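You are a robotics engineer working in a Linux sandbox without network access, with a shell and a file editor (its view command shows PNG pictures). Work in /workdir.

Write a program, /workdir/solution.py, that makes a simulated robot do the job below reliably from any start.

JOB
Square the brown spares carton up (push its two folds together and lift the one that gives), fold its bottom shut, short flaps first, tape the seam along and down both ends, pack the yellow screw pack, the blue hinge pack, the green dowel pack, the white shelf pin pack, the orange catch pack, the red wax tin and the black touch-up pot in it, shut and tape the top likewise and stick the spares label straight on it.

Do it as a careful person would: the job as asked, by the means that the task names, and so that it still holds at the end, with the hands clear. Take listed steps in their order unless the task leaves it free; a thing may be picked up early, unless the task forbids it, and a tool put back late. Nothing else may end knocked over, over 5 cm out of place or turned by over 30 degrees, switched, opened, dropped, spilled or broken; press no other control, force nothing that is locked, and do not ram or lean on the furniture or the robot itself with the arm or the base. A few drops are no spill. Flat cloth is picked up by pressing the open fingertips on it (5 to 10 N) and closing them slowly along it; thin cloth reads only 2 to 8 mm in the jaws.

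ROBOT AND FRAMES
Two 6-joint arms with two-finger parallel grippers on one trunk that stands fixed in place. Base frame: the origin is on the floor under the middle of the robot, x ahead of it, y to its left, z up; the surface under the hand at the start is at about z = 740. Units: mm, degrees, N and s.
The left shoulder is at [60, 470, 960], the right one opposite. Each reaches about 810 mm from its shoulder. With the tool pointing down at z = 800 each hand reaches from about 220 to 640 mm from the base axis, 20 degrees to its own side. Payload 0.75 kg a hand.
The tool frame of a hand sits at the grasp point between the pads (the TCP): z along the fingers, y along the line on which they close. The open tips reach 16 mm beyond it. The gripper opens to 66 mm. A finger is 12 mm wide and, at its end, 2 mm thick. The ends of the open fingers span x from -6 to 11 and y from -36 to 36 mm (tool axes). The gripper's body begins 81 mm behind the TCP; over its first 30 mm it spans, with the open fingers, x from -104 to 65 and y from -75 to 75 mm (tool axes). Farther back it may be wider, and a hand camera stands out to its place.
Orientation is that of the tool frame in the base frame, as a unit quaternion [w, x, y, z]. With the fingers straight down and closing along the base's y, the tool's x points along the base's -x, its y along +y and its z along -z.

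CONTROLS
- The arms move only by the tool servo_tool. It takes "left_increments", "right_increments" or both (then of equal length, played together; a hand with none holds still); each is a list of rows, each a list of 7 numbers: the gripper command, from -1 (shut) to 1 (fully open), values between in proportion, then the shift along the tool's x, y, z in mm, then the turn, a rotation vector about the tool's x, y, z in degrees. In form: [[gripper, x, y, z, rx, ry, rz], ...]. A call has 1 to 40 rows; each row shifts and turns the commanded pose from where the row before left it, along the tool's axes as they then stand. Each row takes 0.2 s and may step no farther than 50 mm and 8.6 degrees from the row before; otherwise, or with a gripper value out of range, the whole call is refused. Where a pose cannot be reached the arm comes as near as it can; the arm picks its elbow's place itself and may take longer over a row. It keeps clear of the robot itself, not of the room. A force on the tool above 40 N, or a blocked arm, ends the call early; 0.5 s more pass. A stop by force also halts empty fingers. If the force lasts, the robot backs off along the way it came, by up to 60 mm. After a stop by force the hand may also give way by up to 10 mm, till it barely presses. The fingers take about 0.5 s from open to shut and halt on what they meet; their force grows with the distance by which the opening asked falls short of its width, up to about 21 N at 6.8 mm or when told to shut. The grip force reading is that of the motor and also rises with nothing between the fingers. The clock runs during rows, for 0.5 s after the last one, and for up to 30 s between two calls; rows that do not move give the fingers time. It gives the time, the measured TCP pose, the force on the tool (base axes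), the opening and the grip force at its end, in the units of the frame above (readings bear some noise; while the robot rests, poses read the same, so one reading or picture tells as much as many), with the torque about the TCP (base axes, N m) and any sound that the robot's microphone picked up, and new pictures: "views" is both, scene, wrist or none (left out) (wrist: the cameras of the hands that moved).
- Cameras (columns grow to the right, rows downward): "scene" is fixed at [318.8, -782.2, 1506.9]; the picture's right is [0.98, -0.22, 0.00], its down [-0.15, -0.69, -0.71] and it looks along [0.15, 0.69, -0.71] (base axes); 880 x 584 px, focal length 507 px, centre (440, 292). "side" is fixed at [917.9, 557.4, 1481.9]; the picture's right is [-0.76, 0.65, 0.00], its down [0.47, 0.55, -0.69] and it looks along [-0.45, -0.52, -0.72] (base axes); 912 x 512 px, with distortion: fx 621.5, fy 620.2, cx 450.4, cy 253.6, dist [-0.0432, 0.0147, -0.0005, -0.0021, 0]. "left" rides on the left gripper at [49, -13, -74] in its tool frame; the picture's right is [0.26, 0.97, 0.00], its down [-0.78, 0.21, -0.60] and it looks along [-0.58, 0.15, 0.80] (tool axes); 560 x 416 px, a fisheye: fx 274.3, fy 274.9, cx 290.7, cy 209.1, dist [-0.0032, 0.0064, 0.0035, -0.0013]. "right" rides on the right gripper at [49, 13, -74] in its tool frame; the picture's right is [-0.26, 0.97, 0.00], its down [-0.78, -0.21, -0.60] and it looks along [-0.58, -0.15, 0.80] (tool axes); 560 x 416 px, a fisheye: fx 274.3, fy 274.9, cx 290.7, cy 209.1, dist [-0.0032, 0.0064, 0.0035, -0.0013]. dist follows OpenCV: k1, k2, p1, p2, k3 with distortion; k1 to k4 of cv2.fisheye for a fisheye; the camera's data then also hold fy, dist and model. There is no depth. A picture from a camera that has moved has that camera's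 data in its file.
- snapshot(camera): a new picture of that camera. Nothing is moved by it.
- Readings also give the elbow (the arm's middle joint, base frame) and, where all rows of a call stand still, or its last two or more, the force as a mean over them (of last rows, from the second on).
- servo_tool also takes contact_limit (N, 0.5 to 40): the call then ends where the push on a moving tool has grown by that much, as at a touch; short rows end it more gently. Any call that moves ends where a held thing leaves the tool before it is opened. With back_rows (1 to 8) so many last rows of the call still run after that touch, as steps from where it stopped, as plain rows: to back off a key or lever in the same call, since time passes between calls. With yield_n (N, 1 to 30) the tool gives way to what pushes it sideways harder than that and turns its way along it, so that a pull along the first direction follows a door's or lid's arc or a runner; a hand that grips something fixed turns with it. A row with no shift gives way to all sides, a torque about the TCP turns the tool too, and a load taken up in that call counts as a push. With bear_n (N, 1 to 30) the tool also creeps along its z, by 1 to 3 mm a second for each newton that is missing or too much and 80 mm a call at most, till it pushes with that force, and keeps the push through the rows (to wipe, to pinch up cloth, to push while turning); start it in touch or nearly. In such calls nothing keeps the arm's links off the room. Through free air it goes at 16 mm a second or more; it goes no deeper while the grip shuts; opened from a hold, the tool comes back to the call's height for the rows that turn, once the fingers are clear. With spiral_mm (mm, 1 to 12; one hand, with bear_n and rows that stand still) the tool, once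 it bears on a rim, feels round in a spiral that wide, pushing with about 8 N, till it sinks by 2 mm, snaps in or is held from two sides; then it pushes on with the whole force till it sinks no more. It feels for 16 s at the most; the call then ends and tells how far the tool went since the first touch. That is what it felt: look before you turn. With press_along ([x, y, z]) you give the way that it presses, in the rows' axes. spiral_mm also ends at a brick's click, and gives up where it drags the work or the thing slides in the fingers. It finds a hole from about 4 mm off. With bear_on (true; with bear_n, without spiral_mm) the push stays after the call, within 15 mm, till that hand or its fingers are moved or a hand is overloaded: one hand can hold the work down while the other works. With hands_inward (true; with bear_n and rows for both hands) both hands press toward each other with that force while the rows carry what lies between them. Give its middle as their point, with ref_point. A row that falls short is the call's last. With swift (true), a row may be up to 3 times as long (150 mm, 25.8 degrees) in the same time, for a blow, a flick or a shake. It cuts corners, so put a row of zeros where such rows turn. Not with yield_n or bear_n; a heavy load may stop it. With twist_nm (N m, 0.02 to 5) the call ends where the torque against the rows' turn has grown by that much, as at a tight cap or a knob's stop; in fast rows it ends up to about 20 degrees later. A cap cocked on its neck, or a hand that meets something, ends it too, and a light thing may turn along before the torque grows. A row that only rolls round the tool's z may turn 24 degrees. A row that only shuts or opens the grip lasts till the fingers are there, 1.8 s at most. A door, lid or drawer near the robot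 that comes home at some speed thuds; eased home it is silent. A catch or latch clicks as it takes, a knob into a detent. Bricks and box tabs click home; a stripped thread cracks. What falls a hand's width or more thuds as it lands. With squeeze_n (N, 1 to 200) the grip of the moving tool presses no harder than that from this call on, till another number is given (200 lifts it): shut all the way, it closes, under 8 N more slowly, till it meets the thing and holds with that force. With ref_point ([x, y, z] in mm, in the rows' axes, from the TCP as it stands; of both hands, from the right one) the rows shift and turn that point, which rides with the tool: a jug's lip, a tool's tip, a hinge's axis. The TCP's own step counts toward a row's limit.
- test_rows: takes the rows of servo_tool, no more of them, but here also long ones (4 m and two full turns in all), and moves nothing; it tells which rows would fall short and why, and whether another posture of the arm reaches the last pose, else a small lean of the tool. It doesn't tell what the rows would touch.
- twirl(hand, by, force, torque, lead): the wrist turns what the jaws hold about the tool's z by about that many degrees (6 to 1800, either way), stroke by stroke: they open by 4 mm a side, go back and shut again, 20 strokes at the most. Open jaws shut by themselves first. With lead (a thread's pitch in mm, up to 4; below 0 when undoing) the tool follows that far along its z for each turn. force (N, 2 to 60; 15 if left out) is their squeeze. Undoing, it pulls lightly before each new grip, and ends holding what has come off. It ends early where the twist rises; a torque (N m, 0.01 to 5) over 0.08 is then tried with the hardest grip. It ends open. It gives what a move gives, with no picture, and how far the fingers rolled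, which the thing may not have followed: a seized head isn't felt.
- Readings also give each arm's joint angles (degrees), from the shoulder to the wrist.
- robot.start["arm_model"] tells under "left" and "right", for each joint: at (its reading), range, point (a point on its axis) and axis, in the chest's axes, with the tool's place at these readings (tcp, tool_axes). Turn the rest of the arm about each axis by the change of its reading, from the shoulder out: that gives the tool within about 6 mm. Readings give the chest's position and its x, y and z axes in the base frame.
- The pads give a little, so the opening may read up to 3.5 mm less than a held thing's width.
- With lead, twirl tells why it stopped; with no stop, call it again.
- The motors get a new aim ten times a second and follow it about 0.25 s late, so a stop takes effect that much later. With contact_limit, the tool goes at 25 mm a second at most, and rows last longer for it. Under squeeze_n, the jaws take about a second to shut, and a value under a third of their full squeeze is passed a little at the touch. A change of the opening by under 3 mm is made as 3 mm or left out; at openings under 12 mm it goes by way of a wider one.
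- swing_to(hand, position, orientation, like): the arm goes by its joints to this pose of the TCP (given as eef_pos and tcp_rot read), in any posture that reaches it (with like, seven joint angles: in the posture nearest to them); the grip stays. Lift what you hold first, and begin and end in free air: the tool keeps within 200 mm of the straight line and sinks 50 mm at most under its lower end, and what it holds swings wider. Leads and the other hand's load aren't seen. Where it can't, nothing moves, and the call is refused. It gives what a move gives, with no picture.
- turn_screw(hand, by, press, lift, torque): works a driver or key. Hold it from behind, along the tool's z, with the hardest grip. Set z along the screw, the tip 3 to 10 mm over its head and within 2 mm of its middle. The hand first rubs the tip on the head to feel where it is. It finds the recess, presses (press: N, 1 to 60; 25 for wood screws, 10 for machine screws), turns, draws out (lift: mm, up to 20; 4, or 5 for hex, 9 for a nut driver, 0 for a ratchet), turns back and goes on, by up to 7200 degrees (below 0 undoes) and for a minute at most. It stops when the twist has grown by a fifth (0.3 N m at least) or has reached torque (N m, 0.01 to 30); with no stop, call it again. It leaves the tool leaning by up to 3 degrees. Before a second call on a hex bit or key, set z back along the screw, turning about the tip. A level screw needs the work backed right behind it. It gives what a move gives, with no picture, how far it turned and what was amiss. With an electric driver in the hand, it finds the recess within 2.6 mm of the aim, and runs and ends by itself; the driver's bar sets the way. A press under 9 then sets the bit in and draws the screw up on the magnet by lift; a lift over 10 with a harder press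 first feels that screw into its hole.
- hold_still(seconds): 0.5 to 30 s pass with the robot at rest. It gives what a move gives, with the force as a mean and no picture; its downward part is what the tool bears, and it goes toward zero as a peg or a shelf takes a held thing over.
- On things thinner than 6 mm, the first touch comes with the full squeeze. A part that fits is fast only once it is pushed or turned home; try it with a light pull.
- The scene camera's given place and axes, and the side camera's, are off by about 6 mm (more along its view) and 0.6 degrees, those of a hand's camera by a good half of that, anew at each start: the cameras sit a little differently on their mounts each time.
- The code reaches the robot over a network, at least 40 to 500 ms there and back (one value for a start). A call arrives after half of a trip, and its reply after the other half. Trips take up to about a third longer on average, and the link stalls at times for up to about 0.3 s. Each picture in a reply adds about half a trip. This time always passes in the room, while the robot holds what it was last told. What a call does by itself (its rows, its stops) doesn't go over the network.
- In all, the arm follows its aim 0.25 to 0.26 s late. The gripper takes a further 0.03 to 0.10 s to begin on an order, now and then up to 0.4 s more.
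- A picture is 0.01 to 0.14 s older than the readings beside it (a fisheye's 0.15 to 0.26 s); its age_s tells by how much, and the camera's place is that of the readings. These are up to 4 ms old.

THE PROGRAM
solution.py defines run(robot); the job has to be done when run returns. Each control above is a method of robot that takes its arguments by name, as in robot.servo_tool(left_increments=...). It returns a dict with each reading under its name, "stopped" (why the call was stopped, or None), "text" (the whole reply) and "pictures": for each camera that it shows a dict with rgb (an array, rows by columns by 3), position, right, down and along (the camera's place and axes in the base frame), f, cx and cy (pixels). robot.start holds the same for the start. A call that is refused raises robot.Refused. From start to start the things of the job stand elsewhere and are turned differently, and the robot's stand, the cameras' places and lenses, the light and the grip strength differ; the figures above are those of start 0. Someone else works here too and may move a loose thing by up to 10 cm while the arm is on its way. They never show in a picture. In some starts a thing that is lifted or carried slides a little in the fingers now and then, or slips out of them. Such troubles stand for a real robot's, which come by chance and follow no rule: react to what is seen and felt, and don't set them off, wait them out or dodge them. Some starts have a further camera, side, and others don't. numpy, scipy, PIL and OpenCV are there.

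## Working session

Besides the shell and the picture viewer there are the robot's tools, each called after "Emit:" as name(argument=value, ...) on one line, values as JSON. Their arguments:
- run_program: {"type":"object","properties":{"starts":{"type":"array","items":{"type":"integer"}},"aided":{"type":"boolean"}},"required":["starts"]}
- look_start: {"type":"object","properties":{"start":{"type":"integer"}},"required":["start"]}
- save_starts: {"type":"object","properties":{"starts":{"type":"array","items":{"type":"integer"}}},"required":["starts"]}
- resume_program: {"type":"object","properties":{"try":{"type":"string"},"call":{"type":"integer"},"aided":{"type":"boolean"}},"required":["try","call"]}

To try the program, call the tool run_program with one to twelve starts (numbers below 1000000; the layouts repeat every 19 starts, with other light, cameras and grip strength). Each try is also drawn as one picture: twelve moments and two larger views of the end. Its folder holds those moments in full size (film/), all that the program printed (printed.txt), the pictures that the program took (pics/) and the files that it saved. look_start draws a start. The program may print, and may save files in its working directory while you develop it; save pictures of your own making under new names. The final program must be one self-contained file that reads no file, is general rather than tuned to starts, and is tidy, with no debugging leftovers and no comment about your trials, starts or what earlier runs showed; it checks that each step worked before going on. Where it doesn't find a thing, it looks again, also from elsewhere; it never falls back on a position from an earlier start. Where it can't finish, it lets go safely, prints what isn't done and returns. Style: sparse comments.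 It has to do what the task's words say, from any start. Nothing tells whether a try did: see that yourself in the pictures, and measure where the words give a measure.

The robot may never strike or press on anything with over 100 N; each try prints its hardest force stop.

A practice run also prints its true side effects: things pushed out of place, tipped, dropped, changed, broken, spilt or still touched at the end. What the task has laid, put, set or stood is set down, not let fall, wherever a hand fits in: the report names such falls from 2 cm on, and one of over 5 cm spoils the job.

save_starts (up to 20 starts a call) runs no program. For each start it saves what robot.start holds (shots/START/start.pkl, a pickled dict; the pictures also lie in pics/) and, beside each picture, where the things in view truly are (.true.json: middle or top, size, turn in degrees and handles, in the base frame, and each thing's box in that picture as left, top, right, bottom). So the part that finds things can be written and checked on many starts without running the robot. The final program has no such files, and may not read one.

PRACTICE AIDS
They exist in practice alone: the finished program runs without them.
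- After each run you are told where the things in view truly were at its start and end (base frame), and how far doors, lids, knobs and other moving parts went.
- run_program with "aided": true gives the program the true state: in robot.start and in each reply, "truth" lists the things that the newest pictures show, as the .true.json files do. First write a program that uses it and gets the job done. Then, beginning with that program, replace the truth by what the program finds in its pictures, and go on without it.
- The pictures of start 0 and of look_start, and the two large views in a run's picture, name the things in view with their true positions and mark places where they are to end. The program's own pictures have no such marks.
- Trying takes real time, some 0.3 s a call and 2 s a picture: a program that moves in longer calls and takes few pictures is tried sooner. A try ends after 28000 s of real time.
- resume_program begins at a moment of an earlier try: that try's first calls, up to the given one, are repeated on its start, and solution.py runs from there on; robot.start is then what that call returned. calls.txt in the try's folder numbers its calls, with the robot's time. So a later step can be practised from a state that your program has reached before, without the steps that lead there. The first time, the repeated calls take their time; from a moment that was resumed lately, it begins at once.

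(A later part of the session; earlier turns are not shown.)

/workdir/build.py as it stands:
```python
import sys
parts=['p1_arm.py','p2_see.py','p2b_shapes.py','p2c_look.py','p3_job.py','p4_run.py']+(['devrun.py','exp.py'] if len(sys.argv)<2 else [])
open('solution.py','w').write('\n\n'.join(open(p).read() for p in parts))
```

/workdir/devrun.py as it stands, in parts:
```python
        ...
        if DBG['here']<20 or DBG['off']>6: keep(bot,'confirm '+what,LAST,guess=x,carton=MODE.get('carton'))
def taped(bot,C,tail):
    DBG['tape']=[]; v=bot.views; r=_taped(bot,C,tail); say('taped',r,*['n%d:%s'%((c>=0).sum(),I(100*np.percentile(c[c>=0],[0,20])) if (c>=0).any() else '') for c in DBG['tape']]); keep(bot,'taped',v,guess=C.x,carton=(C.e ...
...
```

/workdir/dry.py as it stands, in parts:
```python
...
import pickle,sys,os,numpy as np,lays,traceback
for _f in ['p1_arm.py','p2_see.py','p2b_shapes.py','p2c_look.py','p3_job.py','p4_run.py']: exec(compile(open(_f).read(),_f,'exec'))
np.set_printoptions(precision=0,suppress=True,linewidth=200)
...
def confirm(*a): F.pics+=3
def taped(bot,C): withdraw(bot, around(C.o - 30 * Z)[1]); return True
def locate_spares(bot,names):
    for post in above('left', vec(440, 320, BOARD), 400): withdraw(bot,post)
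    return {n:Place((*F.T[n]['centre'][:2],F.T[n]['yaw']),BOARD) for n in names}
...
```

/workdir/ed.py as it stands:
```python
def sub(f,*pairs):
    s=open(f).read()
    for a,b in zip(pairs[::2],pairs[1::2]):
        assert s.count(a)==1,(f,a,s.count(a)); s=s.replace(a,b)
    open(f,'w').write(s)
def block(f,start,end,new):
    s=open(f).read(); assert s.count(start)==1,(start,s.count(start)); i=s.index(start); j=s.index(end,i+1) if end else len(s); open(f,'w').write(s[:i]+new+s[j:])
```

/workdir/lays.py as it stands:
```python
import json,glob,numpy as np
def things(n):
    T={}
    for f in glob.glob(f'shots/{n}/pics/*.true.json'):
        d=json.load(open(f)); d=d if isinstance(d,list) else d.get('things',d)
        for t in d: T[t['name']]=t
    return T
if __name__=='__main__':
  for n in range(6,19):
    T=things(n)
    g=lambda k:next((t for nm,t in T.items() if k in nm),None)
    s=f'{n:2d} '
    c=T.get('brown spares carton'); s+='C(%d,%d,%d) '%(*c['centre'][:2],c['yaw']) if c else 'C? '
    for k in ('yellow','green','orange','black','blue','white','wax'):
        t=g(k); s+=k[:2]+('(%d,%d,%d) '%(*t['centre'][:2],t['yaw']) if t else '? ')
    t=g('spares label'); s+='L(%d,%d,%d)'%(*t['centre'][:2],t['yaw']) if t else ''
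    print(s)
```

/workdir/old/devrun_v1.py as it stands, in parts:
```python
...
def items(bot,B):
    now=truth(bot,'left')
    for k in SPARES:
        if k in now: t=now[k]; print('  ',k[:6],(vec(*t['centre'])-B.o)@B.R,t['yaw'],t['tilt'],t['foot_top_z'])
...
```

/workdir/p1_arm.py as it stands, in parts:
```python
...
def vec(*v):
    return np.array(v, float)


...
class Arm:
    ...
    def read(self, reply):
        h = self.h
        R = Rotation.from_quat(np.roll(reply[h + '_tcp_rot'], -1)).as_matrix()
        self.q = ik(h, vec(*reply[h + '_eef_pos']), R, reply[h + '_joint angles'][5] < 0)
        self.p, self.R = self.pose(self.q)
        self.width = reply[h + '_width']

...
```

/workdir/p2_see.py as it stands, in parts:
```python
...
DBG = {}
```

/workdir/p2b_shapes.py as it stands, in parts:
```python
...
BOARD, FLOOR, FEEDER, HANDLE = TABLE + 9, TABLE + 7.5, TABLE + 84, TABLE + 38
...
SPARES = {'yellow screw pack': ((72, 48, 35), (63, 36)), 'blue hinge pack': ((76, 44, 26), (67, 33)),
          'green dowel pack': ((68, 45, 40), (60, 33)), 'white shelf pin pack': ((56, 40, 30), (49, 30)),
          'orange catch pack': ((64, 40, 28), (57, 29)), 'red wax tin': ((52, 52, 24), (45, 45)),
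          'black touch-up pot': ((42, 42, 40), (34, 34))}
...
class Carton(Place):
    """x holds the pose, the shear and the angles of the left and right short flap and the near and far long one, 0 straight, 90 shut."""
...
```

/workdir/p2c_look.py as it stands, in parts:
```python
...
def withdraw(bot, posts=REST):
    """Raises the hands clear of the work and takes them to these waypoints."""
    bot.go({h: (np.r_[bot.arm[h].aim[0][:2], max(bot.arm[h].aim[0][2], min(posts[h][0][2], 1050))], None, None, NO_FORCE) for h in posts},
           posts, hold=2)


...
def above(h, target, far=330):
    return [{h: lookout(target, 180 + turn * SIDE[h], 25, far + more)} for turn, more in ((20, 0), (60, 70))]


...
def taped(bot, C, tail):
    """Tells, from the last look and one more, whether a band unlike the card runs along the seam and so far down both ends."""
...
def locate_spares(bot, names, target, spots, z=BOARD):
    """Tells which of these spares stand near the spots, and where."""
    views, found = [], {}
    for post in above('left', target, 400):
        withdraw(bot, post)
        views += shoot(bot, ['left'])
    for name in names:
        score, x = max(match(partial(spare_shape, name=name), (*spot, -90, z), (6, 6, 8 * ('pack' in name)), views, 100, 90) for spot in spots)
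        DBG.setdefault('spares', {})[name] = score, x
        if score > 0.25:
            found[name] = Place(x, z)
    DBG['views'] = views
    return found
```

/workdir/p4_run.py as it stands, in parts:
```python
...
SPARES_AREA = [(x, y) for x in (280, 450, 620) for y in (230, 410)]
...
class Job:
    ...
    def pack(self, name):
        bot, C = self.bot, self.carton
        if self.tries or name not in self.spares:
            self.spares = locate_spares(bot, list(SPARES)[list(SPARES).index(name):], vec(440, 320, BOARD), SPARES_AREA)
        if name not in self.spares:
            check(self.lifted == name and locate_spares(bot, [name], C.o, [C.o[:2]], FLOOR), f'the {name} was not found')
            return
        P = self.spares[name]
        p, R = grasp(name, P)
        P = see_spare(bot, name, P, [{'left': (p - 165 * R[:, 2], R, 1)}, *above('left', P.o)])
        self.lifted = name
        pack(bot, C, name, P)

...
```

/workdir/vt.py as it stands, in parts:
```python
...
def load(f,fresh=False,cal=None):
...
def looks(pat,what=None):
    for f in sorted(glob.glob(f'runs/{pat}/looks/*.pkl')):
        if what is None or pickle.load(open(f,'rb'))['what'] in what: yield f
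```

```bash
cd /workdir && cat p2_see.py p2b_shapes.py
```

```text
# ---------------------------------------------------------------- cameras

TABLE_RGB = vec(106, 136, 118)
# ranges of hue, saturation and brightness, once the table has been balanced to its own colour
COLOURS = {'table': (95, 180, 0.1, 0.4, 45, 230), 'card': (22, 45, 0.22, 0.57, 50, 999), 'tape': (26, 44, 0.57, 1, 70, 999),
           'yellow': (38, 66, 0.48, 1, 55, 999), 'orange': (11, 28, 0.52, 1, 110, 999), 'red': (-20, 11, 0.35, 1, 70, 999),
           'green': (110, 155, 0.42, 1, 60, 999), 'blue': (200, 240, 0.35, 1, 70, 999), 'white': (0, 360, 0, 0.17, 135, 999),
           'black': (0, 360, 0, 1, 0, 68), 'robot': (0, 360, 0, 0.25, 0, 95), 'slate': (180, 260, 0, 0.4, 0, 140)}


def block(p, R, low, high, flare=(0, 0, 0, 0)):
    """A solid as six planes; its sides (-x, -y, +x, +y) may flare out behind its front face."""
    A = np.vstack([-np.eye(3), np.eye(3)])
    A[[0, 1, 3, 4], 2] = flare
    b = np.r_[np.negative(low), high] + A[:, 2] * high[2] * [1, 1, 0, 1, 1, 0]
    return A @ R.T, b + A @ R.T @ p


def robot_solids(h, q, width):
    p, R, axes, points = chain(h, q)
    w = width / 2
    solids = [block(p, R, (-9, w - 2, -75), (13, w + 6, 19), (0.42, 0, 0.42, 0.5)),
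              block(p, R, (-9, -w - 6, -75), (13, 2 - w, 19), (0.42, 0.5, 0.42, 0)),
              block(p, R, (-36, -80, -110), (36, 80, -58)), block(p, R, (-120, -35, -150), (0, 35, -85))]
    for a, b in zip((points[0] - 130 * Z, points[0], points[2], points[3]), (points[0], points[2], points[3], p - 105 * R[:, 2])):
        solids.append(block(a, frame(b - a, y=axes[1]), (-50, -55, -45), (50, 55, norm(b - a) + 45 * (len(solids) < 7))))
    return solids


class View:
    """A picture, with the camera's pose corrected by what the calibration has found."""

    def __init__(self, bot, name, picture):
        self.name, self.rgb = name, picture['rgb']
        self.told = vec(*picture['position']), frame(picture['along'], x=vec(*picture['right']))
        self.f, self.c = vec(picture['f'], picture.get('fy', picture['f'])), vec(picture['cx'], picture['cy'])
        self.k, self.fisheye = picture.get('dist', np.zeros(5)), picture.get('model') == 'fisheye'
        self.arms = {h: (arm.q, arm.width) for h, arm in bot.arm.items()}
        self.gain, self.masks = bot.gain[name], {}
        self.locate(bot)

    def balanced(self):
        return cv2.GaussianBlur(self.rgb * np.float32(self.gain), (0, 0), 0.6)

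    @cached_property
    def tones(self):
        return cv2.transform(np.log(self.balanced() + 25), np.array([[0.3, 0.5, 0.2], [1.5, -1.5, 0], [0, -1.5, 1.5]]))

    def colour(self, names):
        if names not in self.masks:
            h, s, v = cv2.split(cv2.cvtColor(self.balanced(), cv2.COLOR_RGB2HSV))
            self.masks[names] = np.any([((h - h0) % 360 <= h1 - h0) & (s0 <= s) & (s <= s1) & (v0 <= v) & (v <= v1)
                                        for h0, h1, s0, s1, v0, v1 in map(COLOURS.get, names.split())], 0).astype(np.float32)
        return self.masks[names]

    def locate(self, bot, extra=0):
        p, R = self.told
        if self.name in HANDS:
            q = self.arms[self.name][0]
            (p0, R0), (p1, R1) = fk(self.name, q), bot.arm[self.name].pose(q)
            p, R = p1 + R1 @ R0.T @ (p - p0), R1 @ R0.T @ R
        fix = bot.mount[self.name] + extra
        self.p, self.R = p + R @ fix[:3], R @ spin(fix[3:])
        self.solids = [s for h, (q, width) in self.arms.items() for s in robot_solids(h, q + bot.arm[h].offset, width)]

    def pixel(self, P):
        v, k = (P - self.p) @ self.R, self.k
        if self.fisheye:
            r = np.hypot(v[..., 0], v[..., 1]) + 1e-9
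            t = np.arctan2(r, v[..., 2])
            u = v[..., :2] * (t * np.polyval([k[3], k[2], k[1], k[0], 1], np.minimum(t * t, 2)) / r)[..., None]
        else:
            x, y = np.moveaxis(v[..., :2] / np.maximum(v[..., 2:], 1), -1, 0)
            r2 = np.minimum(x * x + y * y, 2)
            g = np.polyval([k[4], k[1], k[0], 1], r2) + 2 * (k[2] * y + k[3] * x)
            u = np.stack([x * g + k[3] * r2, y * g + k[2] * r2], -1)
        return u * self.f + self.c

    def framed(self, u):
        x, y, (rows, columns, _) = u[..., 0], u[..., 1], self.rgb.shape
        inside = (x > 3) & (y > 3) & (x < columns - 4) & (y < rows - 4)
        return inside & ((x - self.c[0]) ** 2 + (y - self.c[1]) ** 2 < 272 ** 2) if self.fisheye else inside

    def shows(self, P, solids=(), now=True):
        """Tells which points are in the picture and hidden neither by the robot nor by these solids."""
        seen, rays = self.framed(self.pixel(P)).ravel() | (not now), np.float32(P - self.p).reshape(-1, 3).T
        for A, b in (*self.solids * now, *solids):
            room = np.float32(b - A @ self.p)[:, None]
            if room.min() < 0:
                rate = np.float32(A) @ rays + 1e-9
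                t = room / rate
                seen &= np.where(rate < 0, t, 0).max(0) >= np.where(rate > 0, t, 0.995).min(0).clip(None, 0.995)
        return seen.reshape(P.shape[:-1])

    def sample(self, image, u):
        flat = u.reshape(-1, 2).astype(np.float32)
        flat = np.resize(flat, (len(flat) // 1000 + 1, 1000, 2))
        values = cv2.remap(image, flat, None, cv2.INTER_LINEAR, borderMode=cv2.BORDER_REPLICATE)
        return values.reshape(-1, *image.shape[2:])[:u.size // 2].reshape(u.shape[:-1] + image.shape[2:])


def plane(xs, ys, z):
    return np.stack(np.broadcast_arrays(xs[:, None], ys, z), -1).astype(float)


def smooth(image, mask, sigma):
    return cv2.GaussianBlur(image * mask, (0, 0), sigma) / (cv2.GaussianBlur(mask, (0, 0), sigma) + 1e-4)


def ground(view, P, seen, sigma, outlines):
    """The table as seen from straight above, either its outlines against the card or its own mottle, and a weight."""
    u, size = view.pixel(P), P[1, 0, 0] - P[0, 0, 0]
    table, card, grey = np.moveaxis(view.sample(view.layers, u), -1, 0)
    if outlines:
        mask = (table + card) * seen
        return smooth(table / (table + card + 1e-3), mask, sigma / size), cv2.GaussianBlur(mask, (0, 0), sigma / size) ** 2 * seen
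    mask = cv2.erode(np.float32(table > 0.9) * seen, np.ones((3, 3)))
    image = smooth(grey, mask, sigma / size) - smooth(grey, mask, 3 * sigma / size)
    return image, cv2.GaussianBlur(mask, (0, 0), 2 * sigma / size) ** 4 * mask


def camera_moves(bot, views):
    """How each view's place and axes change with the unknowns: joint offsets, the stand, the mounts and each view's own play."""
    n, names = len(views), list(bot.mount)
    moves = np.zeros((n, 6, 3 + len(names) + n, 6))
    for i, v in enumerate(views):
        for k in (3 + names.index(v.name), i - n):
            moves[i, :3, k, :3], moves[i, 3:, k, 3:] = v.R, np.radians(v.R)
        if v.name in HANDS:
            _, _, axes, points = chain(v.name, v.arms[v.name][0] + bot.arm[v.name].offset)
            moves[i, :, HANDS.index(v.name)] = np.radians(np.c_[np.cross(axes, v.p - points), axes].T)
            moves[i, :3, 2, :3], moves[i, :, 2, 3:] = np.eye(3), np.radians(np.c_[np.cross(np.eye(3), v.p - CHEST), np.eye(3)].T)
    return moves.reshape(6 * n, -1)


def compare(views, P, seen, sigma, outlines):
    """The normal equations for moving the views onto their common picture of the table, and how like the others each is."""
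    size = P[1, 0, 0] - P[0, 0, 0]
    images, W = np.stack([ground(v, P, m, sigma, outlines) for v, m in zip(views, seen)], 1)
    for w, v in zip(W, views):
        w *= np.minimum(1, v.f[0] * (v.p[2] - TABLE) ** 0.5 * np.linalg.norm(P - v.p, axis=-1) ** -1.5 / 0.5) ** 2
    error = (images - (W * images).sum(0) / (W.sum(0) + 1e-9)) ** 2
    noise = (W * error).sum() / (W - W * W / (W.sum(0) + 1e-9)).sum()
    for w, e in zip(W, error):
        w /= noise + smooth(e, w, 4 * sigma / size)
    mean, shared = (W * images).sum(0) / (W.sum(0) + 1e-9), (W > 0.1 * W.max(0) + 1e-6).sum(0) > 1
    shared &= cv2.erode(np.uint8(shared), np.ones((3, 3))) > 0
    slope, images, W = np.stack(np.gradient(mean, size), -1)[shared], images[:, shared], W[:, shared] * np.float32((size / sigma) ** 2 / 30)
    J, H, g = np.zeros((len(views), 6, len(slope)), np.float32), [], []
    for i, (v, w) in enumerate(zip(views, W)):
        ray = P[shared] - v.p
        rise = np.c_[slope, -(slope * ray[:, :2]).sum(1) / ray[:, 2]]
        j = np.c_[rise, np.cross(ray, rise)].T
        J[i] = j * w
        H.append(J[i] @ j.T)
        g.append(J[i] @ (images[i] - mean[shared]))
    J = J.reshape(6 * len(views), -1)
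    J /= np.sqrt(W.sum(0))
    rest = ((W * images).sum(0) - W * images) / (W.sum(0) - W + 1e-9)
    W *= W.sum(0) > 1.1 * W
    likeness = (W * images * rest).sum(1) / np.sqrt((W * images ** 2).sum(1) * (W * rest ** 2).sum(1) + 1e-12)
    return block_diag(*H) - J @ J.T, np.ravel(g), likeness


def calibrate(bot, views):
    """Finds the joints' offsets and the cameras' true mounts that make all views of the table agree."""
    n, names = len(views), list(bot.mount)
    doubt = np.ravel([(2, 0.7, 0.7, 4, 4, 4)] * 2 + [(3, 3, 1, 0.4, 0.4, 0.4)]
                     + [vec(5, 5, 9, 0.6, 0.6, 0.6) * (0.55 if k in HANDS else 1) for k in names] + [(0.4, 0.4, 0.4, 0.06, 0.06, 0.06)] * n)
    x = np.array([bot.left.offset, bot.right.offset, bot.left.stand, *bot.mount.values(), *np.zeros((n, 6))])
    for v in views:
        v.layers = cv2.GaussianBlur(np.dstack([v.colour('table'), v.colour('card'), np.log(v.rgb.mean(-1, np.float32) + 10)]), (0, 0), 0.9)
        v.masks.clear()
    for size, sigma, outlines, rounds in ((12, 36, True, 4), (8, 14, True, 4), (6, 8, False, 5), (4, 4, False, 5), (3, 2.5, False, 4)):
        P = plane(np.arange(230, 1000, size), np.arange(-650, 600, size), TABLE + 5 * outlines)
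        seen = [v.shows(P) & (np.linalg.norm(P - v.p, axis=-1) < 2.6 * (v.p[2] - TABLE)) for v in views]
        for _ in range(rounds):
            (H, g, likeness), moves = compare(views, P, seen, sigma, outlines), camera_moves(bot, views)
            x += np.linalg.solve(moves.T @ H @ moves + np.diag(doubt ** -2), moves.T @ g - x.ravel() / doubt ** 2).reshape(-1, 6)
            bot.left.offset, bot.right.offset, bot.left.stand, bot.right.stand = x[[0, 1, 2, 2]]
            bot.mount.update(zip(names, x[3:]))
            for v, extra in zip(views, x[-n:]):
                v.locate(bot, extra)
    DBG.update(likeness=likeness)
    return {name: np.median([s for s, v in zip(likeness, views) if v.name == name]) for name in names}


def balance(bot, views):
    table = plane(np.arange(310, 680, 5), np.arange(-500, 500, 5), TABLE)
    for name in bot.gain:
        own = [v for v in views if v.name == name]
        green = np.vstack([v.sample(v.rgb, u)[v.sample(v.colour('table'), u) > 0.99] for v in own for u in [v.pixel(table[v.shows(table)])]])
        if len(green) > 100:
            bot.gain[name] = TABLE_RGB / np.median(green, 0)
        for v in own:
            v.gain, v.masks = bot.gain[name], {}


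# ---------------------------------------------------------------- finding things

class Shape:
    """How a thing should look: short pieces of its edges, coloured spots on its faces, and solids that hide them."""

    def __init__(self, p, R, size, colours):
        self.p, self.R, self.size, self.colours = p, R, size, colours
        self.edges, self.spots, self.solids = np.zeros((0, 2, 3)), {}, []

    def line(self, *corners):
        at = np.vstack([corners[0], *(steps(a, b, self.size) for a, b in zip(corners, corners[1:]))]) @ self.R.T + self.p
        self.edges = np.vstack([self.edges, np.stack([at[:-1], at[1:]], 1)])

    def paint(self, colour, spots):
        self.spots[colour] = np.vstack([*self.spots.get(colour, []), np.reshape(spots, (-1, 3)) @ self.R.T + self.p])

    def surround(self, colour, o, e, f):
        self.paint(colour, [o + s * e + t * f for s in np.linspace(-1, 1, 9) for t in np.linspace(-1, 1, 9) if max(abs(s), abs(t)) == 1])

    def frame(self, o, e, f, colour=None):
        """A rectangle about o with the half sides e and f."""
        self.line(o - e - f, o + e - f, o + e + f, o - e + f, o - e - f)
        if colour:
            s, t = (np.linspace(-1, 1, 2 * int(norm(d) / self.size + 1.5) + 1)[1::2] for d in (e, f))
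            self.paint(colour, o + s[:, None, None] * e + t[:, None] * f)

    def panel(self, o, e, f, colour=None):
        self.frame(o, e, f, colour)
        half = vec(norm(e) - 0.5, norm(f) - 0.5, 0.1)
        self.solids.append(block(self.p + self.R @ o, self.R @ frame(np.cross(e, f), x=e), -half, half))

    def box(self, o, half, colour, top=None):
        for i, s in ((0, 1), (0, -1), (1, 1), (1, -1), (2, 1)):
            n, e, f = np.roll(np.diag(half), -i, 0)
            self.panel(o + s * n, e, f, top if i == 2 else colour)

    def drum(self, o, radius, height, colour, top=None):
        """An upright cylinder below the point o."""
        around = np.array([rot(Z, a)[0] for a in np.arange(0, 361, 20)])
        self.line(*o + radius * around)
        if top:
            self.paint(top, o + radius * np.vstack([0.75 * around[::2], 0.4 * around[::3]]))
        if height:
            self.line(*o + radius * around - height * Z)
            self.paint(colour, [o + radius * around - k * height * Z for k in (0.3, 0.7)])
            A = np.vstack([around, Z, -Z]) @ self.R.T
            self.solids.append((A, A @ (self.p + self.R @ o) + np.r_[np.full(len(around), radius - 1), 0, height]))


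def search(model, x, views, shift, turn):
    """Slides and turns the shape over the table to where its colours agree best with the pictures."""
    x, size = vec(*x), min(model(x).size * 1.3, max(3, shift / 8))
    grid = plane(*[np.arange(-shift, shift + 1, size)] * 2, 0).reshape(-1, 1, 3)
    maps = [{c: cv2.blur(np.maximum(v.colour(c), 0.4 * v.colour('robot')), (3, 3)) for c in model(x).spots} for v in views]
    best = (-1,)
    for yaw in np.linspace(-turn, turn, 1 + 2 * int(np.ceil(turn / max(3, turn / 4)))):
        shape, score = model(np.r_[x[:2], x[2] + yaw, x[3:]]), 0
        for c, spots in shape.spots.items():
            hits, count = np.full(len(grid), 0.3), 1
            for v, seen in zip(views, maps):
                P = spots[v.shows(spots, shape.solids, shift < 50)]
                u = v.pixel(P[::len(P) // (30 if shift > 50 else 120) + 1] + grid)
                weight = 1e5 / max(norm(shape.p - v.p), 300) ** 2
                hits, count = hits + weight * np.where(v.framed(u), v.sample(seen[c], u), 0.4).sum(1), count + weight * u.shape[1]
            score = score + np.log(0.05 + hits / count) / len(shape.spots)
        score = np.exp(score) - 0.05 - 0.01 * (np.linalg.norm(grid[:, 0], axis=1) / shift + abs(yaw) / (turn + 1))
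        best = max(best, (score.max(), *grid[score.argmax(), 0, :2], yaw))
    x[:3] += best[1:]
    return (x, best[0]) if size == 3 else search(model, x, views, min(24, 2 * size), turn / 5)


def ridges(view, shape, offsets):
    """For each visible piece of edge, the strength of the picture's edges along its normal, where one side has the thing's colour."""
    seen = view.shows(shape.edges.mean(1), shape.solids)
    u, normal = view.pixel(shape.edges[seen].mean(1)), np.diff(view.pixel(shape.edges[seen]), axis=1)[:, 0, ::-1] * (1, -1)
    length = np.linalg.norm(normal, axis=1)[:, None]
    normal /= length
    at = u[:, None] + offsets[:, None] * normal[:, None]
    along, side = normal[:, None, ::-1] * (1.5, -1.5), normal[:, None] * 0.8
    slope = np.linalg.norm(sum(view.sample(view.tones, at + side + k * along) - view.sample(view.tones, at - side + k * along)
                               for k in (-1, 0, 1)), axis=-1) / 3
    own, robot = view.colour(shape.colours), view.colour('robot') * ('black' not in shape.colours)
    fits = np.maximum(view.sample(own, at + 3 * side), view.sample(own, at - 3 * side))
    clear = 1 - np.maximum(view.sample(robot, at + 4 * side), view.sample(robot, at - 4 * side))
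    peak = (slope == maximum_filter1d(slope, 7)) & (slope > 0.04) & view.framed(at)
    return peak * fits * clear * slope / (slope + 0.1) * np.minimum(length / 3, 1), seen, u, normal


def support(shape, views):
    """Edges that are found count for the shape, and missing ones against it unless the dark robot lies next to them."""
    total = 0
    for v in views:
        strength, _, u, normal = ridges(v, shape, np.arange(-6, 6.1, 0.5))
        dark = np.maximum(*(v.sample(v.colour('robot'), u + k * normal) for k in (-4, 4)))
        total += (strength[:, 4:-4].max(1) - 0.25 * (1 - dark)).sum()
    return total


def scan(model, x, views, k, values):
    """Tries one parameter over its whole range."""
    tries = [np.r_[x[:k], value, x[k + 1:]] for value in (x[k], *values)]
    return tries[np.argmax([support(model(y), views) + 6 * (y is tries[0]) for y in tries])]


def fit(model, x, spread, views):
    """Moves the shape's parameters till its edges lie on the pictures' edges; also gives the share that do."""
    x, start, free = vec(*x), vec(*x), np.flatnonzero(spread)
    spread = vec(*spread)[free]
    for width, blur in ((18, 1.8), (9, 1.2), (5, 0.8)):
        shape, offsets, J, S = model(x), np.arange(-width, width, 1 / 3), [], []
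        moved = np.array([model(x + 0.01 * e).edges.mean(1) for e in np.eye(len(x))[free]])
        for v in views:
            strength, seen, u, normal = ridges(v, shape, offsets)
            J.append(((v.pixel(moved[:, seen]) - u) * normal).sum(-1).T / 0.01)
            S.append(strength)
        J, S, dx = np.vstack(J), np.vstack(S), np.zeros(len(free))
        soft = np.pad(gaussian_filter1d(S, 3 * blur), ((0, 0), (1, 1)))
        for k in [*range(len(free))] * 2 * (width > 5):
            tries = np.linspace(-1, 1, 61) * spread[k] * width / 18
            cells = ((J @ dx)[:, None] + J[:, k, None] * (tries - dx[k]) + width) * 3 + 1.5
            score = np.take_along_axis(soft, cells.clip(0, soft.shape[1] - 1).astype(int), 1).sum(0)
            dx[k] = tries[(score - 1e-3 * np.abs(tries) / spread[k]).argmax()]
        for _ in range(12):
            near = S * np.exp(-0.5 * ((offsets - (J @ dx)[:, None]) / blur) ** 2)
            weight, found = near.max(1), offsets[near.argmax(1)]
            dx = np.linalg.solve(J.T * weight @ J + np.diag(4 / spread ** 2), J.T @ (weight * found) + (start - x)[free] * 4 / spread ** 2)
        x[free] += dx
    DBG.update(n=len(weight), sd=np.sqrt(np.diag(np.linalg.inv(J.T * weight @ J + np.diag(4 / spread ** 2)))))
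    return x, (weight > 0.15).sum() / (len(weight) + 10)


DBG = {}
# ---------------------------------------------------------------- the things

LONG, WIDE, HIGH_WALL, FLAP, CARD = 122.0, 87.0, 101.0, 87.0, 3.5  # half sizes between mid-planes; wall, flap, thickness
RIM = {'bottom': TABLE + 186.5, 'top': TABLE + 103}  # height of the long flaps' creases with that end up
BOARD, FLOOR, FEEDER, HANDLE = TABLE + 9, TABLE + 7.5, TABLE + 84, TABLE + 38
# size, and the size of the white label on top
SPARES = {'yellow screw pack': ((72, 48, 35), (63, 36)), 'blue hinge pack': ((76, 44, 26), (67, 33)),
          'green dowel pack': ((68, 45, 40), (60, 33)), 'white shelf pin pack': ((56, 40, 30), (49, 30)),
          'orange catch pack': ((64, 40, 28), (57, 29)), 'red wax tin': ((52, 52, 24), (45, 45)),
          'black touch-up pot': ((42, 42, 40), (34, 34))}


class Place:
    """Level axes: a along a thing (a carton's toward the right hand's end), b across it."""

    def __init__(self, pose, z):
        self.pose, self.o, self.R = vec(*pose[:3]), vec(pose[0], pose[1], z), rot(Z, pose[2])
        self.a, self.b, self.yaw = self.R[:, 0], self.R[:, 1], pose[2]

    def at(self, *v):
        return self.o + self.R @ vec(*v)


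class Carton(Place):
    """x holds the pose, the shear and the angles of the left and right short flap and the near and far long one, 0 straight, 90 shut."""

    def __init__(self, x, end, lying):
        super().__init__(x, TABLE if lying else RIM[end])
        self.x, self.end, self.lying = vec(*x), end, lying
        self.shear, self.short, self.long, self.flat = self.x[3], self.x[4:6], self.x[6:], x[3] < 15

    def but(self, pose=None, shear=90, short=None, long=None, end=None, lying=False):
        flaps = [old if new is None else [new] * 2 for old, new in ((self.short, short), (self.long, long))]
        return Carton(np.r_[self.pose if pose is None else pose, shear, flaps[0], flaps[1]], end or self.end, lying)

    def shape(self, x):
        return flat_shape(x) if self.flat else carton_shape(x, self.end, self.lying)


def flat_shape(x):
    """The folded carton, placed by the middle of the wall that lies on the table."""
    shape = Shape(vec(x[0], x[1], TABLE), rot(Z, x[2]), 10, 'card')
    for s in (-1, 1):
        shape.line(vec(47, 50 * s, 12), vec(47, 133.5 * s, 12), vec(-118, 133.5 * s, 8), vec(-118, 50 * s, 8))
        shape.line(vec(51, 50 * s, 13), vec(51, 137.5 * s, 13), vec(286, 137.5 * s, 12), vec(286, 50 * s, 12))
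    shape.line(vec(-121, -47, 6), vec(-121, 47, 6))
    shape.line(vec(289, -47, 11), vec(289, 47, 11))
    shape.paint('card', plane(np.linspace(-112, 280, 17), np.linspace(-127, 127, 11), 11))
    shape.surround('table', 84 * X, 215 * X, 150 * Y)
    return shape


def carton_shape(x, end, lying):
    """The carton with that end up or, if it lies, toward the robot."""
    shear, flaps = x[3], x[4:]
    across, R = vec(cs(shear), sn(shear), 0), rot(Z, x[2])
    shape = Shape(vec(x[0], x[1], TABLE), R, 12, 'card tape')
    shape.surround('table', 0 * Z, 150 * X, (150 if lying else 112) * Y)
    if lying:
        shape.R = R @ rot(X, 90)
        shape.p = shape.p + shape.R @ (WIDE * across + vec(0, CARD, HIGH_WALL) / 2)
    else:
        shape.p = vec(x[0], x[1], RIM[end])
    sides = [(s * LONG * X, across, s * np.cross(across, Z), WIDE, 4) for s in (-1, 1)] + [(s * WIDE * across, X, s * Y, LONG, 0) for s in (-1, 1)]
    for (middle, along, out, half, drop), angle in zip(sides, flaps):
        wall = middle + out * CARD / 2
        depth = HIGH_WALL + (2 if end == 'top' else -drop)
        shape.panel(wall - Z * (depth + drop) / 2, along * (half + CARD / 2), Z * (depth - drop) / 2, 'card tape')
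        up = (Z * cs(angle) - out * sn(angle)) * FLAP / 2
        shape.panel(middle - Z * drop + up, along * (half - 4), up, 'card tape')
        if end == 'bottom':
            shape.panel(wall - Z * (depth + FLAP / 2 - 0.75), along * (half - 4), Z * (FLAP / 2 - 0.75), 'card tape')
    return shape


def spare_shape(x, name):
    """One of the spares standing upright: x holds its pose and the height of its foot."""
    (length, width, height), label = SPARES[name]
    colour = name.split()[0]
    shape = Shape(vec(x[0], x[1], x[3]), rot(Z, x[2]), 6, colour + ' white')
    shape.surround('card table', 0 * Z, X * (length / 2 + 7), Y * (width / 2 + 7))
    if length == width:
        shape.drum(Z * height, length / 2, height, colour)
        shape.drum(Z * height, label[0] / 2, 0, None, 'white')
    else:
        half = vec(length, width, height) / 2
        for s in (-1, 1):
            shape.panel(half * (s, 0, 1), half * Y, half * Z, colour)
            shape.panel(half * (0, s, 1), half * X, half * Z)
        shape.panel(Z * height, half * X, half * Y)
        shape.frame(Z * height, X * label[0] / 2, Y * label[1] / 2, 'white')
        shape.surround(colour, Z * height, X * (label[0] + length) / 4, Y * (label[1] + width) / 4)
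    return shape


def label_shape(x):
    shape = Shape(vec(x[0], x[1], x[3]), rot(Z, x[2]), 6, 'white')
    shape.frame(0 * Z, 57 * X, 38 * Y, 'white')
    shape.surround('card tape robot black slate', 0 * Z, 68 * X, 49 * Y)
    return shape


def gun_shape(p, R):
    shape = Shape(p, R, 8, 'red tape black')
    shape.drum(vec(131, 29, 25), 37.7, 0, None, 'red')
    shape.drum(vec(131, 29, 25), 54.6, 48, 'tape')
    shape.drum(vec(236, -30, 29.5), 12, 0, None, 'black')
    shape.box(8 * X, vec(64, 11.5, 14), 'red', 'red')
    return shape


def lying_gun(x):
    return gun_shape(vec(x[0], x[1], HANDLE), rot(Z, x[2]))
```

```bash
cd /workdir && cat p1_arm.py
```

```text
from contextlib import suppress
from functools import cached_property, partial

import cv2
import numpy as np
from scipy.linalg import block_diag
from scipy.ndimage import gaussian_filter1d, maximum_filter1d
from scipy.spatial.transform import Rotation

X, Y, Z = np.eye(3)
HANDS = ('left', 'right')
SIDE = {'left': -1, 'right': 1}
TABLE = 740.0


class Stuck(Exception):
    """A step could not be done."""


def check(condition, complaint):
    if not condition:
        raise Stuck(complaint)


def sn(a):
    return np.sin(np.radians(a))


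def cs(a):
    return np.cos(np.radians(a))


def vec(*v):
    return np.array(v, float)


def norm(v):
    return float(np.linalg.norm(v))


def unit(v):
    return np.asarray(v, float) / norm(v)


def wrap(a, period=360):
    return (a + period / 2) % period - period / 2


def steps(a, b, size):
    return np.linspace(a, b, int(np.ceil(norm(np.subtract(b, a)) / size - 1e-3)) + 1)[1:]


def heading(v):
    return float(np.degrees(np.arctan2(v[1], v[0])))


def rot(axis, a):
    x, y, z = axis
    K = np.array([[0, -z, y], [z, 0, -x], [-y, x, 0]])
    return np.eye(3) + sn(a) * K + (1 - cs(a)) * K @ K


def spin(v):
    return Rotation.from_rotvec(v, degrees=True).as_matrix()


def turn_between(A, B):
    return Rotation.from_matrix(A.T @ B).as_rotvec(degrees=True)


def frame(z, x=None, y=None):
    z = unit(z)
    x = np.cross(y, z) if x is None else x - z * (x @ z)
    return np.column_stack([unit(x), np.cross(z, unit(x)), z])


def tool(azimuth=0, lean=0, roll=0):
    """Fingers down, tipped by lean toward the azimuth."""
    return rot(Z, azimuth) @ rot(Y, 180 - lean) @ rot(Z, roll)


def tip_at(p, R, y=0):
    return p - R @ vec(0, y, 16)


# ---------------------------------------------------------------- arms

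CHEST = vec(0, 0, 960)
SHOULDER = {'left': vec(60, 470, 960), 'right': vec(60, -470, 960)}
JOINT_SIGN = {'left': vec(-1, 1, 1, -1, 1, -1), 'right': np.ones(6)}
LOW, HIGH = vec(-175, -104, 19, -175, -105, -175), vec(175, 70, 178, 175, 126, 175)
UPPER, FORE, HAND, KINK = 305.86, 300.0, 199.7, 11.23
GIVE = vec(0.78, 0.27, 0.24, 0.9, 0.8, 1.5)  # degrees a joint yields per N m
DRAG = vec(0.2, 0.48, 0.42, 0.05, 0.05, 0.35)  # degrees it trails by friction
SAG = vec(0, 0.155, 0.24, 0.3, 0.3, 0)


def chain(h, q):
    A, upper, fore = rot(Z, q[0]), q[1] + KINK, q[1] + q[2]
    elbow = SHOULDER[h] + UPPER * A @ vec(sn(upper), 0, cs(upper))
    B = A @ rot(Y, fore)
    wrist = elbow + FORE * B[:, 2]
    C = B @ rot(Z, q[3])
    D = C @ rot(Y, q[4])
    axes = np.array([Z, A[:, 1], A[:, 1], B[:, 2], C[:, 1], D[:, 2]])
    points = np.array([SHOULDER[h], SHOULDER[h], elbow, wrist, wrist, wrist])
    return wrist + HAND * D[:, 2], D @ rot(Z, q[5]), axes, points


def fk(h, q):
    return chain(h, q)[:2]


def ik(h, p, R, flipped=False):
    w = p - HAND * R[:, 2] - SHOULDER[h]
    c = (w @ w - UPPER ** 2 - FORE ** 2) / (2 * UPPER * FORE)
    e = np.arccos(np.clip(c, -1, 1))
    upper = np.arctan2(np.hypot(*w[:2]), w[2]) - np.arctan2(FORE * np.sin(e), UPPER + FORE * np.cos(e))
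    M = (rot(Z, heading(w)) @ rot(Y, np.degrees(upper + e))).T @ R
    s = -1 if flipped else 1
    return vec(heading(w), np.degrees(upper) - KINK, np.degrees(e) + KINK,
               heading(s * M[:, 2]), s * np.degrees(np.arccos(np.clip(M[2, 2], -1, 1))), heading(s * vec(-M[2, 0], M[2, 1])))


def reach(h, p, q):
    """Brings the tool to p with the wrist joints as they are in q."""
    for _ in range(6):
        at, _, axes, points = chain(h, q)
        q[:3] += np.clip(np.degrees(np.linalg.solve(np.cross(axes[:3], at - points[:3]).T, p - at)), -15, 15)
    return q


def stretch(h, p, R):
    return norm(p - HAND * R[:, 2] - SHOULDER[h])


def eased(h, p, R):
    """Leans the tool away from the shoulder as far as the reach requires."""
    for _ in range(50):
        if stretch(h, p, R) < 594:
            break
        R = rot(unit(np.cross(R[:, 2], p - SHOULDER[h])), 0.7) @ R
    return R


def margin(q):
    return min((q - LOW).min(), (HIGH - q).min())


def torques(h, q, wrench):
    p, _, axes, points = chain(h, q)
    return np.cross(axes, p - points) @ wrench[:3] / 1000 + axes @ wrench[3:]


def own_weight(h, q):
    hand = np.r_[-8 * Z, np.cross(fk(h, q)[1] @ vec(-0.015, 0, -0.11), -8 * Z)]
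    fore = 1.05 * sn(q[1] + q[2])
    return torques(h, q, hand) + vec(0, 3.2 * sn(q[1] + KINK) + fore, fore, 0, 0, 0)


class Arm:
    """Joint readings plus offset are the true angles, and the stand is a little askew. Commands allow for give, friction and sag."""

    def __init__(self, h):
        self.h, self.offset, self.stand, self.grip = h, np.zeros(6), np.zeros(6), 1.0

    def pose(self, q):
        (p, R), S = fk(self.h, q + self.offset), spin(self.stand[3:])
        return S @ (p - CHEST) + CHEST + self.stand[:3], S @ R

    def own(self, p, R):
        S = spin(self.stand[3:]).T
        return S @ (p - CHEST - self.stand[:3]) + CHEST, S @ R

    def read(self, reply):
        h = self.h
        R = Rotation.from_quat(np.roll(reply[h + '_tcp_rot'], -1)).as_matrix()
        self.q = ik(h, vec(*reply[h + '_eef_pos']), R, reply[h + '_joint angles'][5] < 0)
        self.p, self.R = self.pose(self.q)
        self.width = reply[h + '_width']

    def rebase(self, q):
        self.goal, self.loaded, self.sent = q.copy(), q.copy(), q.copy()
        self.load, self.way, self.trim = np.zeros((3, 6))

    @property
    def aim(self):
        return self.pose(self.goal)

    @property
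    def miss(self):
        return self.p - self.aim[0]

    def row(self, q, load):
        loaded = q + GIVE * torques(self.h, q + self.offset, load)
        self.way = np.clip(self.way + (loaded - self.loaded) / 0.15, -1, 1)
        self.trim = self.trim * np.exp(-np.abs(q - self.goal).max() / 15)
        send = loaded + DRAG * self.way - SAG * own_weight(self.h, q) + self.trim
        (pa, Ra), (pb, Rb) = fk(self.h, self.sent), fk(self.h, send)
        self.goal, self.loaded, self.sent, self.load = q, loaded, send, load
        return np.r_[self.grip, Ra.T @ (pb - pa), turn_between(Ra, Rb)].tolist()

    def plan(self, p=None, R=None, grip=None, force=None):
        """Returns the way to a waypoint as a function of 0..1, and its length in mm, degrees and N."""
        (p0, R0), way, f0 = self.own(*self.aim), [self.goal + self.offset], self.load
        p, R = self.own(self.aim[0] if p is None else p, self.aim[1] if R is None else R)
        R = eased(self.h, p, R)
        f = f0 if force is None else np.r_[force, np.zeros(6 - len(force))]
        self.grip = self.grip if grip is None else grip
        flipped = self.goal[4] < 0
        turn, change = turn_between(R0, R), ik(self.h, p, R, flipped) - way[0]
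        wide = norm(turn) > 60 or np.abs(change[3:]).max() > 80
        marks = np.linspace(0, 1, 2 + int(max(norm(p - p0) / 20, np.abs(change).max() / 6)))
        for s in marks[1:]:
            at = p0 + (p - p0) * s
            q = reach(self.h, at, way[0] + change * s) if wide else ik(self.h, at, R0 @ spin(turn * s), flipped)
            check(margin(q) >= 0 and np.abs(q - way[-1]).max() <= 35, f'the {self.h} hand cannot reach {np.round(p)}')
            way.append(q)
        poses = [fk(self.h, q)[1] for q in way]
        swept = max(norm(turn_between(A, B)) for A, B in zip(poses, poses[1:])) / marks[1]
        return (lambda s: (vec(*(np.interp(s, marks, j) for j in np.transpose(way))) - self.offset, f0 + (f - f0) * s),
                (norm(p - p0), swept, norm(f - f0)))


class Body:
    def __init__(self, robot):
        self.robot, self.heard, self.doubted = robot, [], np.zeros(2)
        self.arm = {h: Arm(h) for h in HANDS}
        self.left, self.right = self.arm['left'], self.arm['right']
        self.mount = {name: np.zeros(6) for name in robot.start['pictures']}
        self.gain = {name: np.ones(3) for name in self.mount}
        self.take(robot.start)
        for arm in self.arm.values():
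            arm.rebase(arm.q)

    def take(self, reply):
        self.reply = reply
        self.heard += (reply.get('heard') or '').split(', ')
        for arm in self.arm.values():
            arm.read(reply)
        return reply

    def swing(self, h, q):
        """Goes by the joints to these readings, which also makes the commanded pose known."""
        p, R = fk(h, q)
        self.take(self.robot.swing_to(hand=h, position=p.tolist(), like=np.insert(q * JOINT_SIGN[h], 2, 0).tolist(),
                                      orientation=np.roll(Rotation.from_matrix(R).as_quat(), 1).tolist()))
        self.arm[h].rebase(q)
        check(not self.reply['stopped'], self.reply['stopped'])

    def flip(self, h, p, R, flipped):
        self.swing(h, ik(h, *self.arm[h].own(p, R), flipped) - self.arm[h].offset)

    def send(self, rows, **options):
        for i in range(0, len(next(iter(rows.values()))), 40):
            reply = self.take(self.robot.servo_tool(**{h + '_increments': r[i:i + 40] for h, r in rows.items()}, **options))
            if reply['stopped']:
                for h, arm in self.arm.items():
                    if h in rows or 'its limit' in reply['stopped']:
                        arm.rebase(arm.q)
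                        with suppress(self.robot.Refused):
                            self.swing(h, arm.q)
                raise Stuck(reply['stopped'])

    def go(self, *ways, step=30, turn=6, hold=1, settle=0, tol=1.2, **options):
        """Each way maps hands to (position, orientation, grip, force exerted); what is left out stays."""
        rows = {h: [] for way in ways for h in way}
        saved = {h: dict(vars(self.arm[h])) for h in rows}
        try:
            for way in ways:
                plans = {h: self.arm[h].plan(*way.get(h, ())) for h in rows}
                n = int(np.ceil(max(1, *(max(d / step, a / turn, f / 3) for _, (d, a, f) in plans.values()))))
                for h, (at, _) in plans.items():
                    rows[h] += [self.arm[h].row(*at((i + 1) / n)) for i in range(n)]
        except Stuck:
            for h in rows:
                vars(self.arm[h]).update(saved[h])
            raise
        self.send({h: r + self.still(h, hold) for h, r in rows.items()}, **options)
        for _ in range(settle):
            off = [self.arm[h] for h in rows if norm(self.arm[h].miss) > tol]
            if not off:
                break
            for arm in off:
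                arm.trim = np.clip(arm.trim + arm.goal - arm.q, -2.5, 2.5)
            self.send({arm.h: [arm.row(arm.goal, arm.load)] + self.still(arm.h, 1) for arm in off})

    def convey(self, *ways, **options):
        """Carries a thing along the ways. After a stop it goes back along them, unless the thing has dropped from its only hand."""
        try:
            self.go(*ways, **options)
        except Stuck as why:
            if len(ways[0]) > 1 or 'left the tool' not in str(why):
                off = [sum(norm(p - self.arm[h].p) + norm(turn_between(R, self.arm[h].R)) for h, (p, R, *_) in way.items()) for way in ways]
                self.go(*ways[np.argmin(off)::-1], **options)
            raise

    def still(self, h, n):
        return [[float(self.arm[h].grip), 0, 0, 0, 0, 0, 0]] * n

    def move(self, h, *waypoints, **options):
        self.go(*({h: w} for w in waypoints), **options)

    def jaws(self, hands, grip, **options):
        self.go({h: (None, None, grip) for h in hands}, hold=3, **options)

    def shifted(self, h, d):
        return self.arm[h].aim[0] + d,

    def wait(self, seconds):
        self.take(self.robot.hold_still(seconds=seconds))
```

```bash
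cd /workdir && export OMP_NUM_THREADS=1 && python - <<'E'
from ed import *
sub('p2c_look.py',"if score > 0.25:\n            found","if score > 0.15:\n            found")
sub('p4_run.py',"""            self.spares = locate_spares(bot, list(SPARES)[list(SPARES).index(name):], vec(440, 320, BOARD), SPARES_AREA)
""","""            target = vec(*((440, 320), (380, 290), (500, 340), (430, 380))[self.tries], BOARD)
            self.spares = locate_spares(bot, list(SPARES)[list(SPARES).index(name):], target, SPARES_AREA)
""")
sub('dry.py',"def taped(bot,C):","def taped(bot,C,tail):")
sub('dry.py',"""def locate_spares(bot,names):
    for post in above('left', vec(440, 320, BOARD), 400): withdraw(bot,post)""","""def locate_spares(bot,names,target,*a):
    for t in ((440, 320), (380, 290), (500, 340), (430, 380),(360,-25),(395,-25)):
      for post in above('left', vec(*t, BOARD), 400): withdraw(bot,post)
    for post in above('left', target, 400): withdraw(bot,post)""")
E
cat t40.py; ls runs | tail -30; python build.py && timeout 550 python dry.py "range(0,19,3)" 5
```

```text
"tail lengths"
exec(open('vt.py').read())
out={}
for f in looks(sys.argv[1],['taped']):
    bot,views,d=load(f); C=Carton(d['guess'],*d['carton']); solids=C.shape(np.r_[C.pose,[90]*5]).solids; r=[]
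    for s in (-1,1):
        zs=np.arange(5,76,2); P=np.array([[C.at(125*s,b,-z) for b in (-42,-11,11,42)] for z in zs]); c=np.full(len(P),-1.)
        for v in views:
            t=v.sample(v.tones,v.pixel(P))*(.5,1,1); st=np.linalg.norm(t[:,1:3]-t[:,::3],axis=-1).min(1); c=np.where(v.shows(P,solids).all(1),np.maximum(c,st),c)
        bad=np.flatnonzero(c<0.5*np.median(c[2:8])); r.append(int(zs[bad[0]])*(1 if c[bad[0]]>=0 else -1) if len(bad) else 99)
        if np.median(c[2:8])<0.1: r[-1]=0
    out.setdefault(C.end,[]).append('%s:%d/%d'%(f.split('/')[1][9:],*r))
for k,v in out.items(): print(k,*v)
065_start7
065_start8
065_start9
066_start1
066_start10
066_start11
066_start12
066_start13
066_start15
066_start16
066_start17
066_start4
066_start7
066_start8
066_start9
067_start13
068_start10
069_start10
070_start114
070_start116
070_start117
070_start119
070_start120
070_start121
070_start123
070_start125
070_start127
070_start128
070_start130
070_start131
0 t1189 calls348 pics223; 3 t1181 calls346 pics223; 6 t1167 calls337 pics223; 9 t1169 calls337 pics223; 12 t1182 calls347 pics223; 15 t1170 calls337 pics223; 18 t1179 calls347 pics223; 
0 look_around
1 square l:table=8@0 r:roll=13@6
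2 stand
3 short_flaps
4 to_taping
5 seal r:handle=-12@0 hands=11@0 rq6=9@3
6 turn_over r:roll=14@15
7 stand
8 spread
9 pack l:sheet=-3@18 l:green=13@9 l:white=13@6 l:black=14@6
16 look_again
17 short_flaps
18 to_taping
19 seal r:handle=-12@0 hands=11@9 rq6=9@3
20 fetch_label r:feeder=9@0 hands=5@3
21 press_label lq2=15@9
```

```bash
cd /workdir && export OMP_NUM_THREADS=1 && sed 's/for t in ((440, 320), (380, 290), (500, 340), (430, 380),(360,-25),(395,-25))/for t in ()/' dry.py > dry2.py && timeout 550 python dry2.py "[18]" 5 | grep pack; python - <<'E'
import lays
T={**lays.things(0),**lays.things(18)}
for k,t in T.items():
    if 'flap' not in k and 'wall' not in k: print(k,t['centre'],t['size'],t['yaw'])
E
cat > t45.py <<'E'
"strict taped on saved looks"
exec(open('vt.py').read())
for f in looks(sys.argv[1],['taped']):
    bot,views,d=load(f); C=Carton(d['guess'],*d['carton']); bot.views=views
    withdraw=lambda *a:None; shoot=lambda *a:[]
    out=[]
    for tail in (46,30):
        DBG['tape']=[]; bot.views=list(views); r=taped(bot,C,tail); out.append((r,['%d/%d'%((c>0.1).sum(),(c>=0).sum()) for c in DBG['tape']]))
    print(f.split('/')[1][9:],C.end,len(views),out[0][0],out[1][0],*out[0][1])
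E
python t45.py '070*'; python t40.py '070*'
```

```text
9 pack l:sheet=-3@18 l:green=14@18 l:white=13@18 l:black=15@18
brown spares carton [451.0, 16.0, 742.0] [240.0, 101.0, 4.0] -85.0
yellow screw pack [390.0, 250.0, 766.0] [72.0, 48.0, 35.0] -86.0
114 bottom 6 True True 6/6 4/4 6/6 4/4 24/24
114 top 6 True True 6/6 4/4 6/6 4/4 24/24
116 bottom 6 True True 6/6 4/4 6/6 4/4 24/24
116 top 6 True True 6/6 4/4 6/6 4/4 24/24
117 bottom 5 False True 6/6 1/4
117 top 5 False False 4/6
117 top 5 False False 5/6 0/4
117 top 5 True True 6/6 4/4 6/6 4/4 24/24
119 bottom 5 True True 6/6 4/4 6/6 4/4 24/24
119 top 5 True True 6/6 4/4 6/6 4/4 24/24
120 bottom 6 True True 6/6 4/4 6/6 4/4 24/24
120 top 6 True True 6/6 4/4 6/6 4/4 24/24
121 bottom 5 True True 6/6 4/4 6/6 4/4 24/24
121 top 5 True True 6/6 4/4 6/6 4/4 24/24
123 bottom 5 True True 6/6 4/4 6/6 4/4 24/24
123 top 5 True True 6/6 4/4 6/6 4/4 24/24
125 bottom 5 False False 4/6
125 bottom 5 False False 4/6
125 bottom 5 False False 4/6
125 bottom 5 False True 6/6 0/4
125 top 5 True True 6/6 4/4 6/6 4/4 24/24
127 bottom 5 True True 6/6 4/4 6/6 4/4 24/24
127 top 5 True True 6/6 4/4 6/6 4/4 24/24
128 bottom 6 True True 6/6 4/4 6/6 4/4 24/24
128 top 6 True True 6/6 4/4 6/6 4/4 24/24
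130 bottom 6 False True 6/6 0/4
130 top 6 True True 6/6 4/4 6/6 4/4 24/24
131 bottom 5 True True 6/6 4/4 6/6 4/4 24/24
131 top 5 False False 0/6
131 top 5 True True 6/6 4/4 6/6 4/4 24/24
bottom 114:53/57 116:57/57 117:35/57 119:57/57 120:57/55 121:53/53 123:55/57 125:19/53 125:19/53 125:19/53 125:35/53 127:59/55 128:55/57 130:33/57 131:53/57
top 114:99/99 116:99/99 117:19/99 117:19/99 117:99/99 119:99/99 120:99/99 121:99/99 123:99/99 125:99/99 127:99/99 128:99/99 130:99/99 131:0/37 131:99/99Traceback (most recent call last):
  File "<stdin>", line 4, in <module>
KeyError: 'centre'
```

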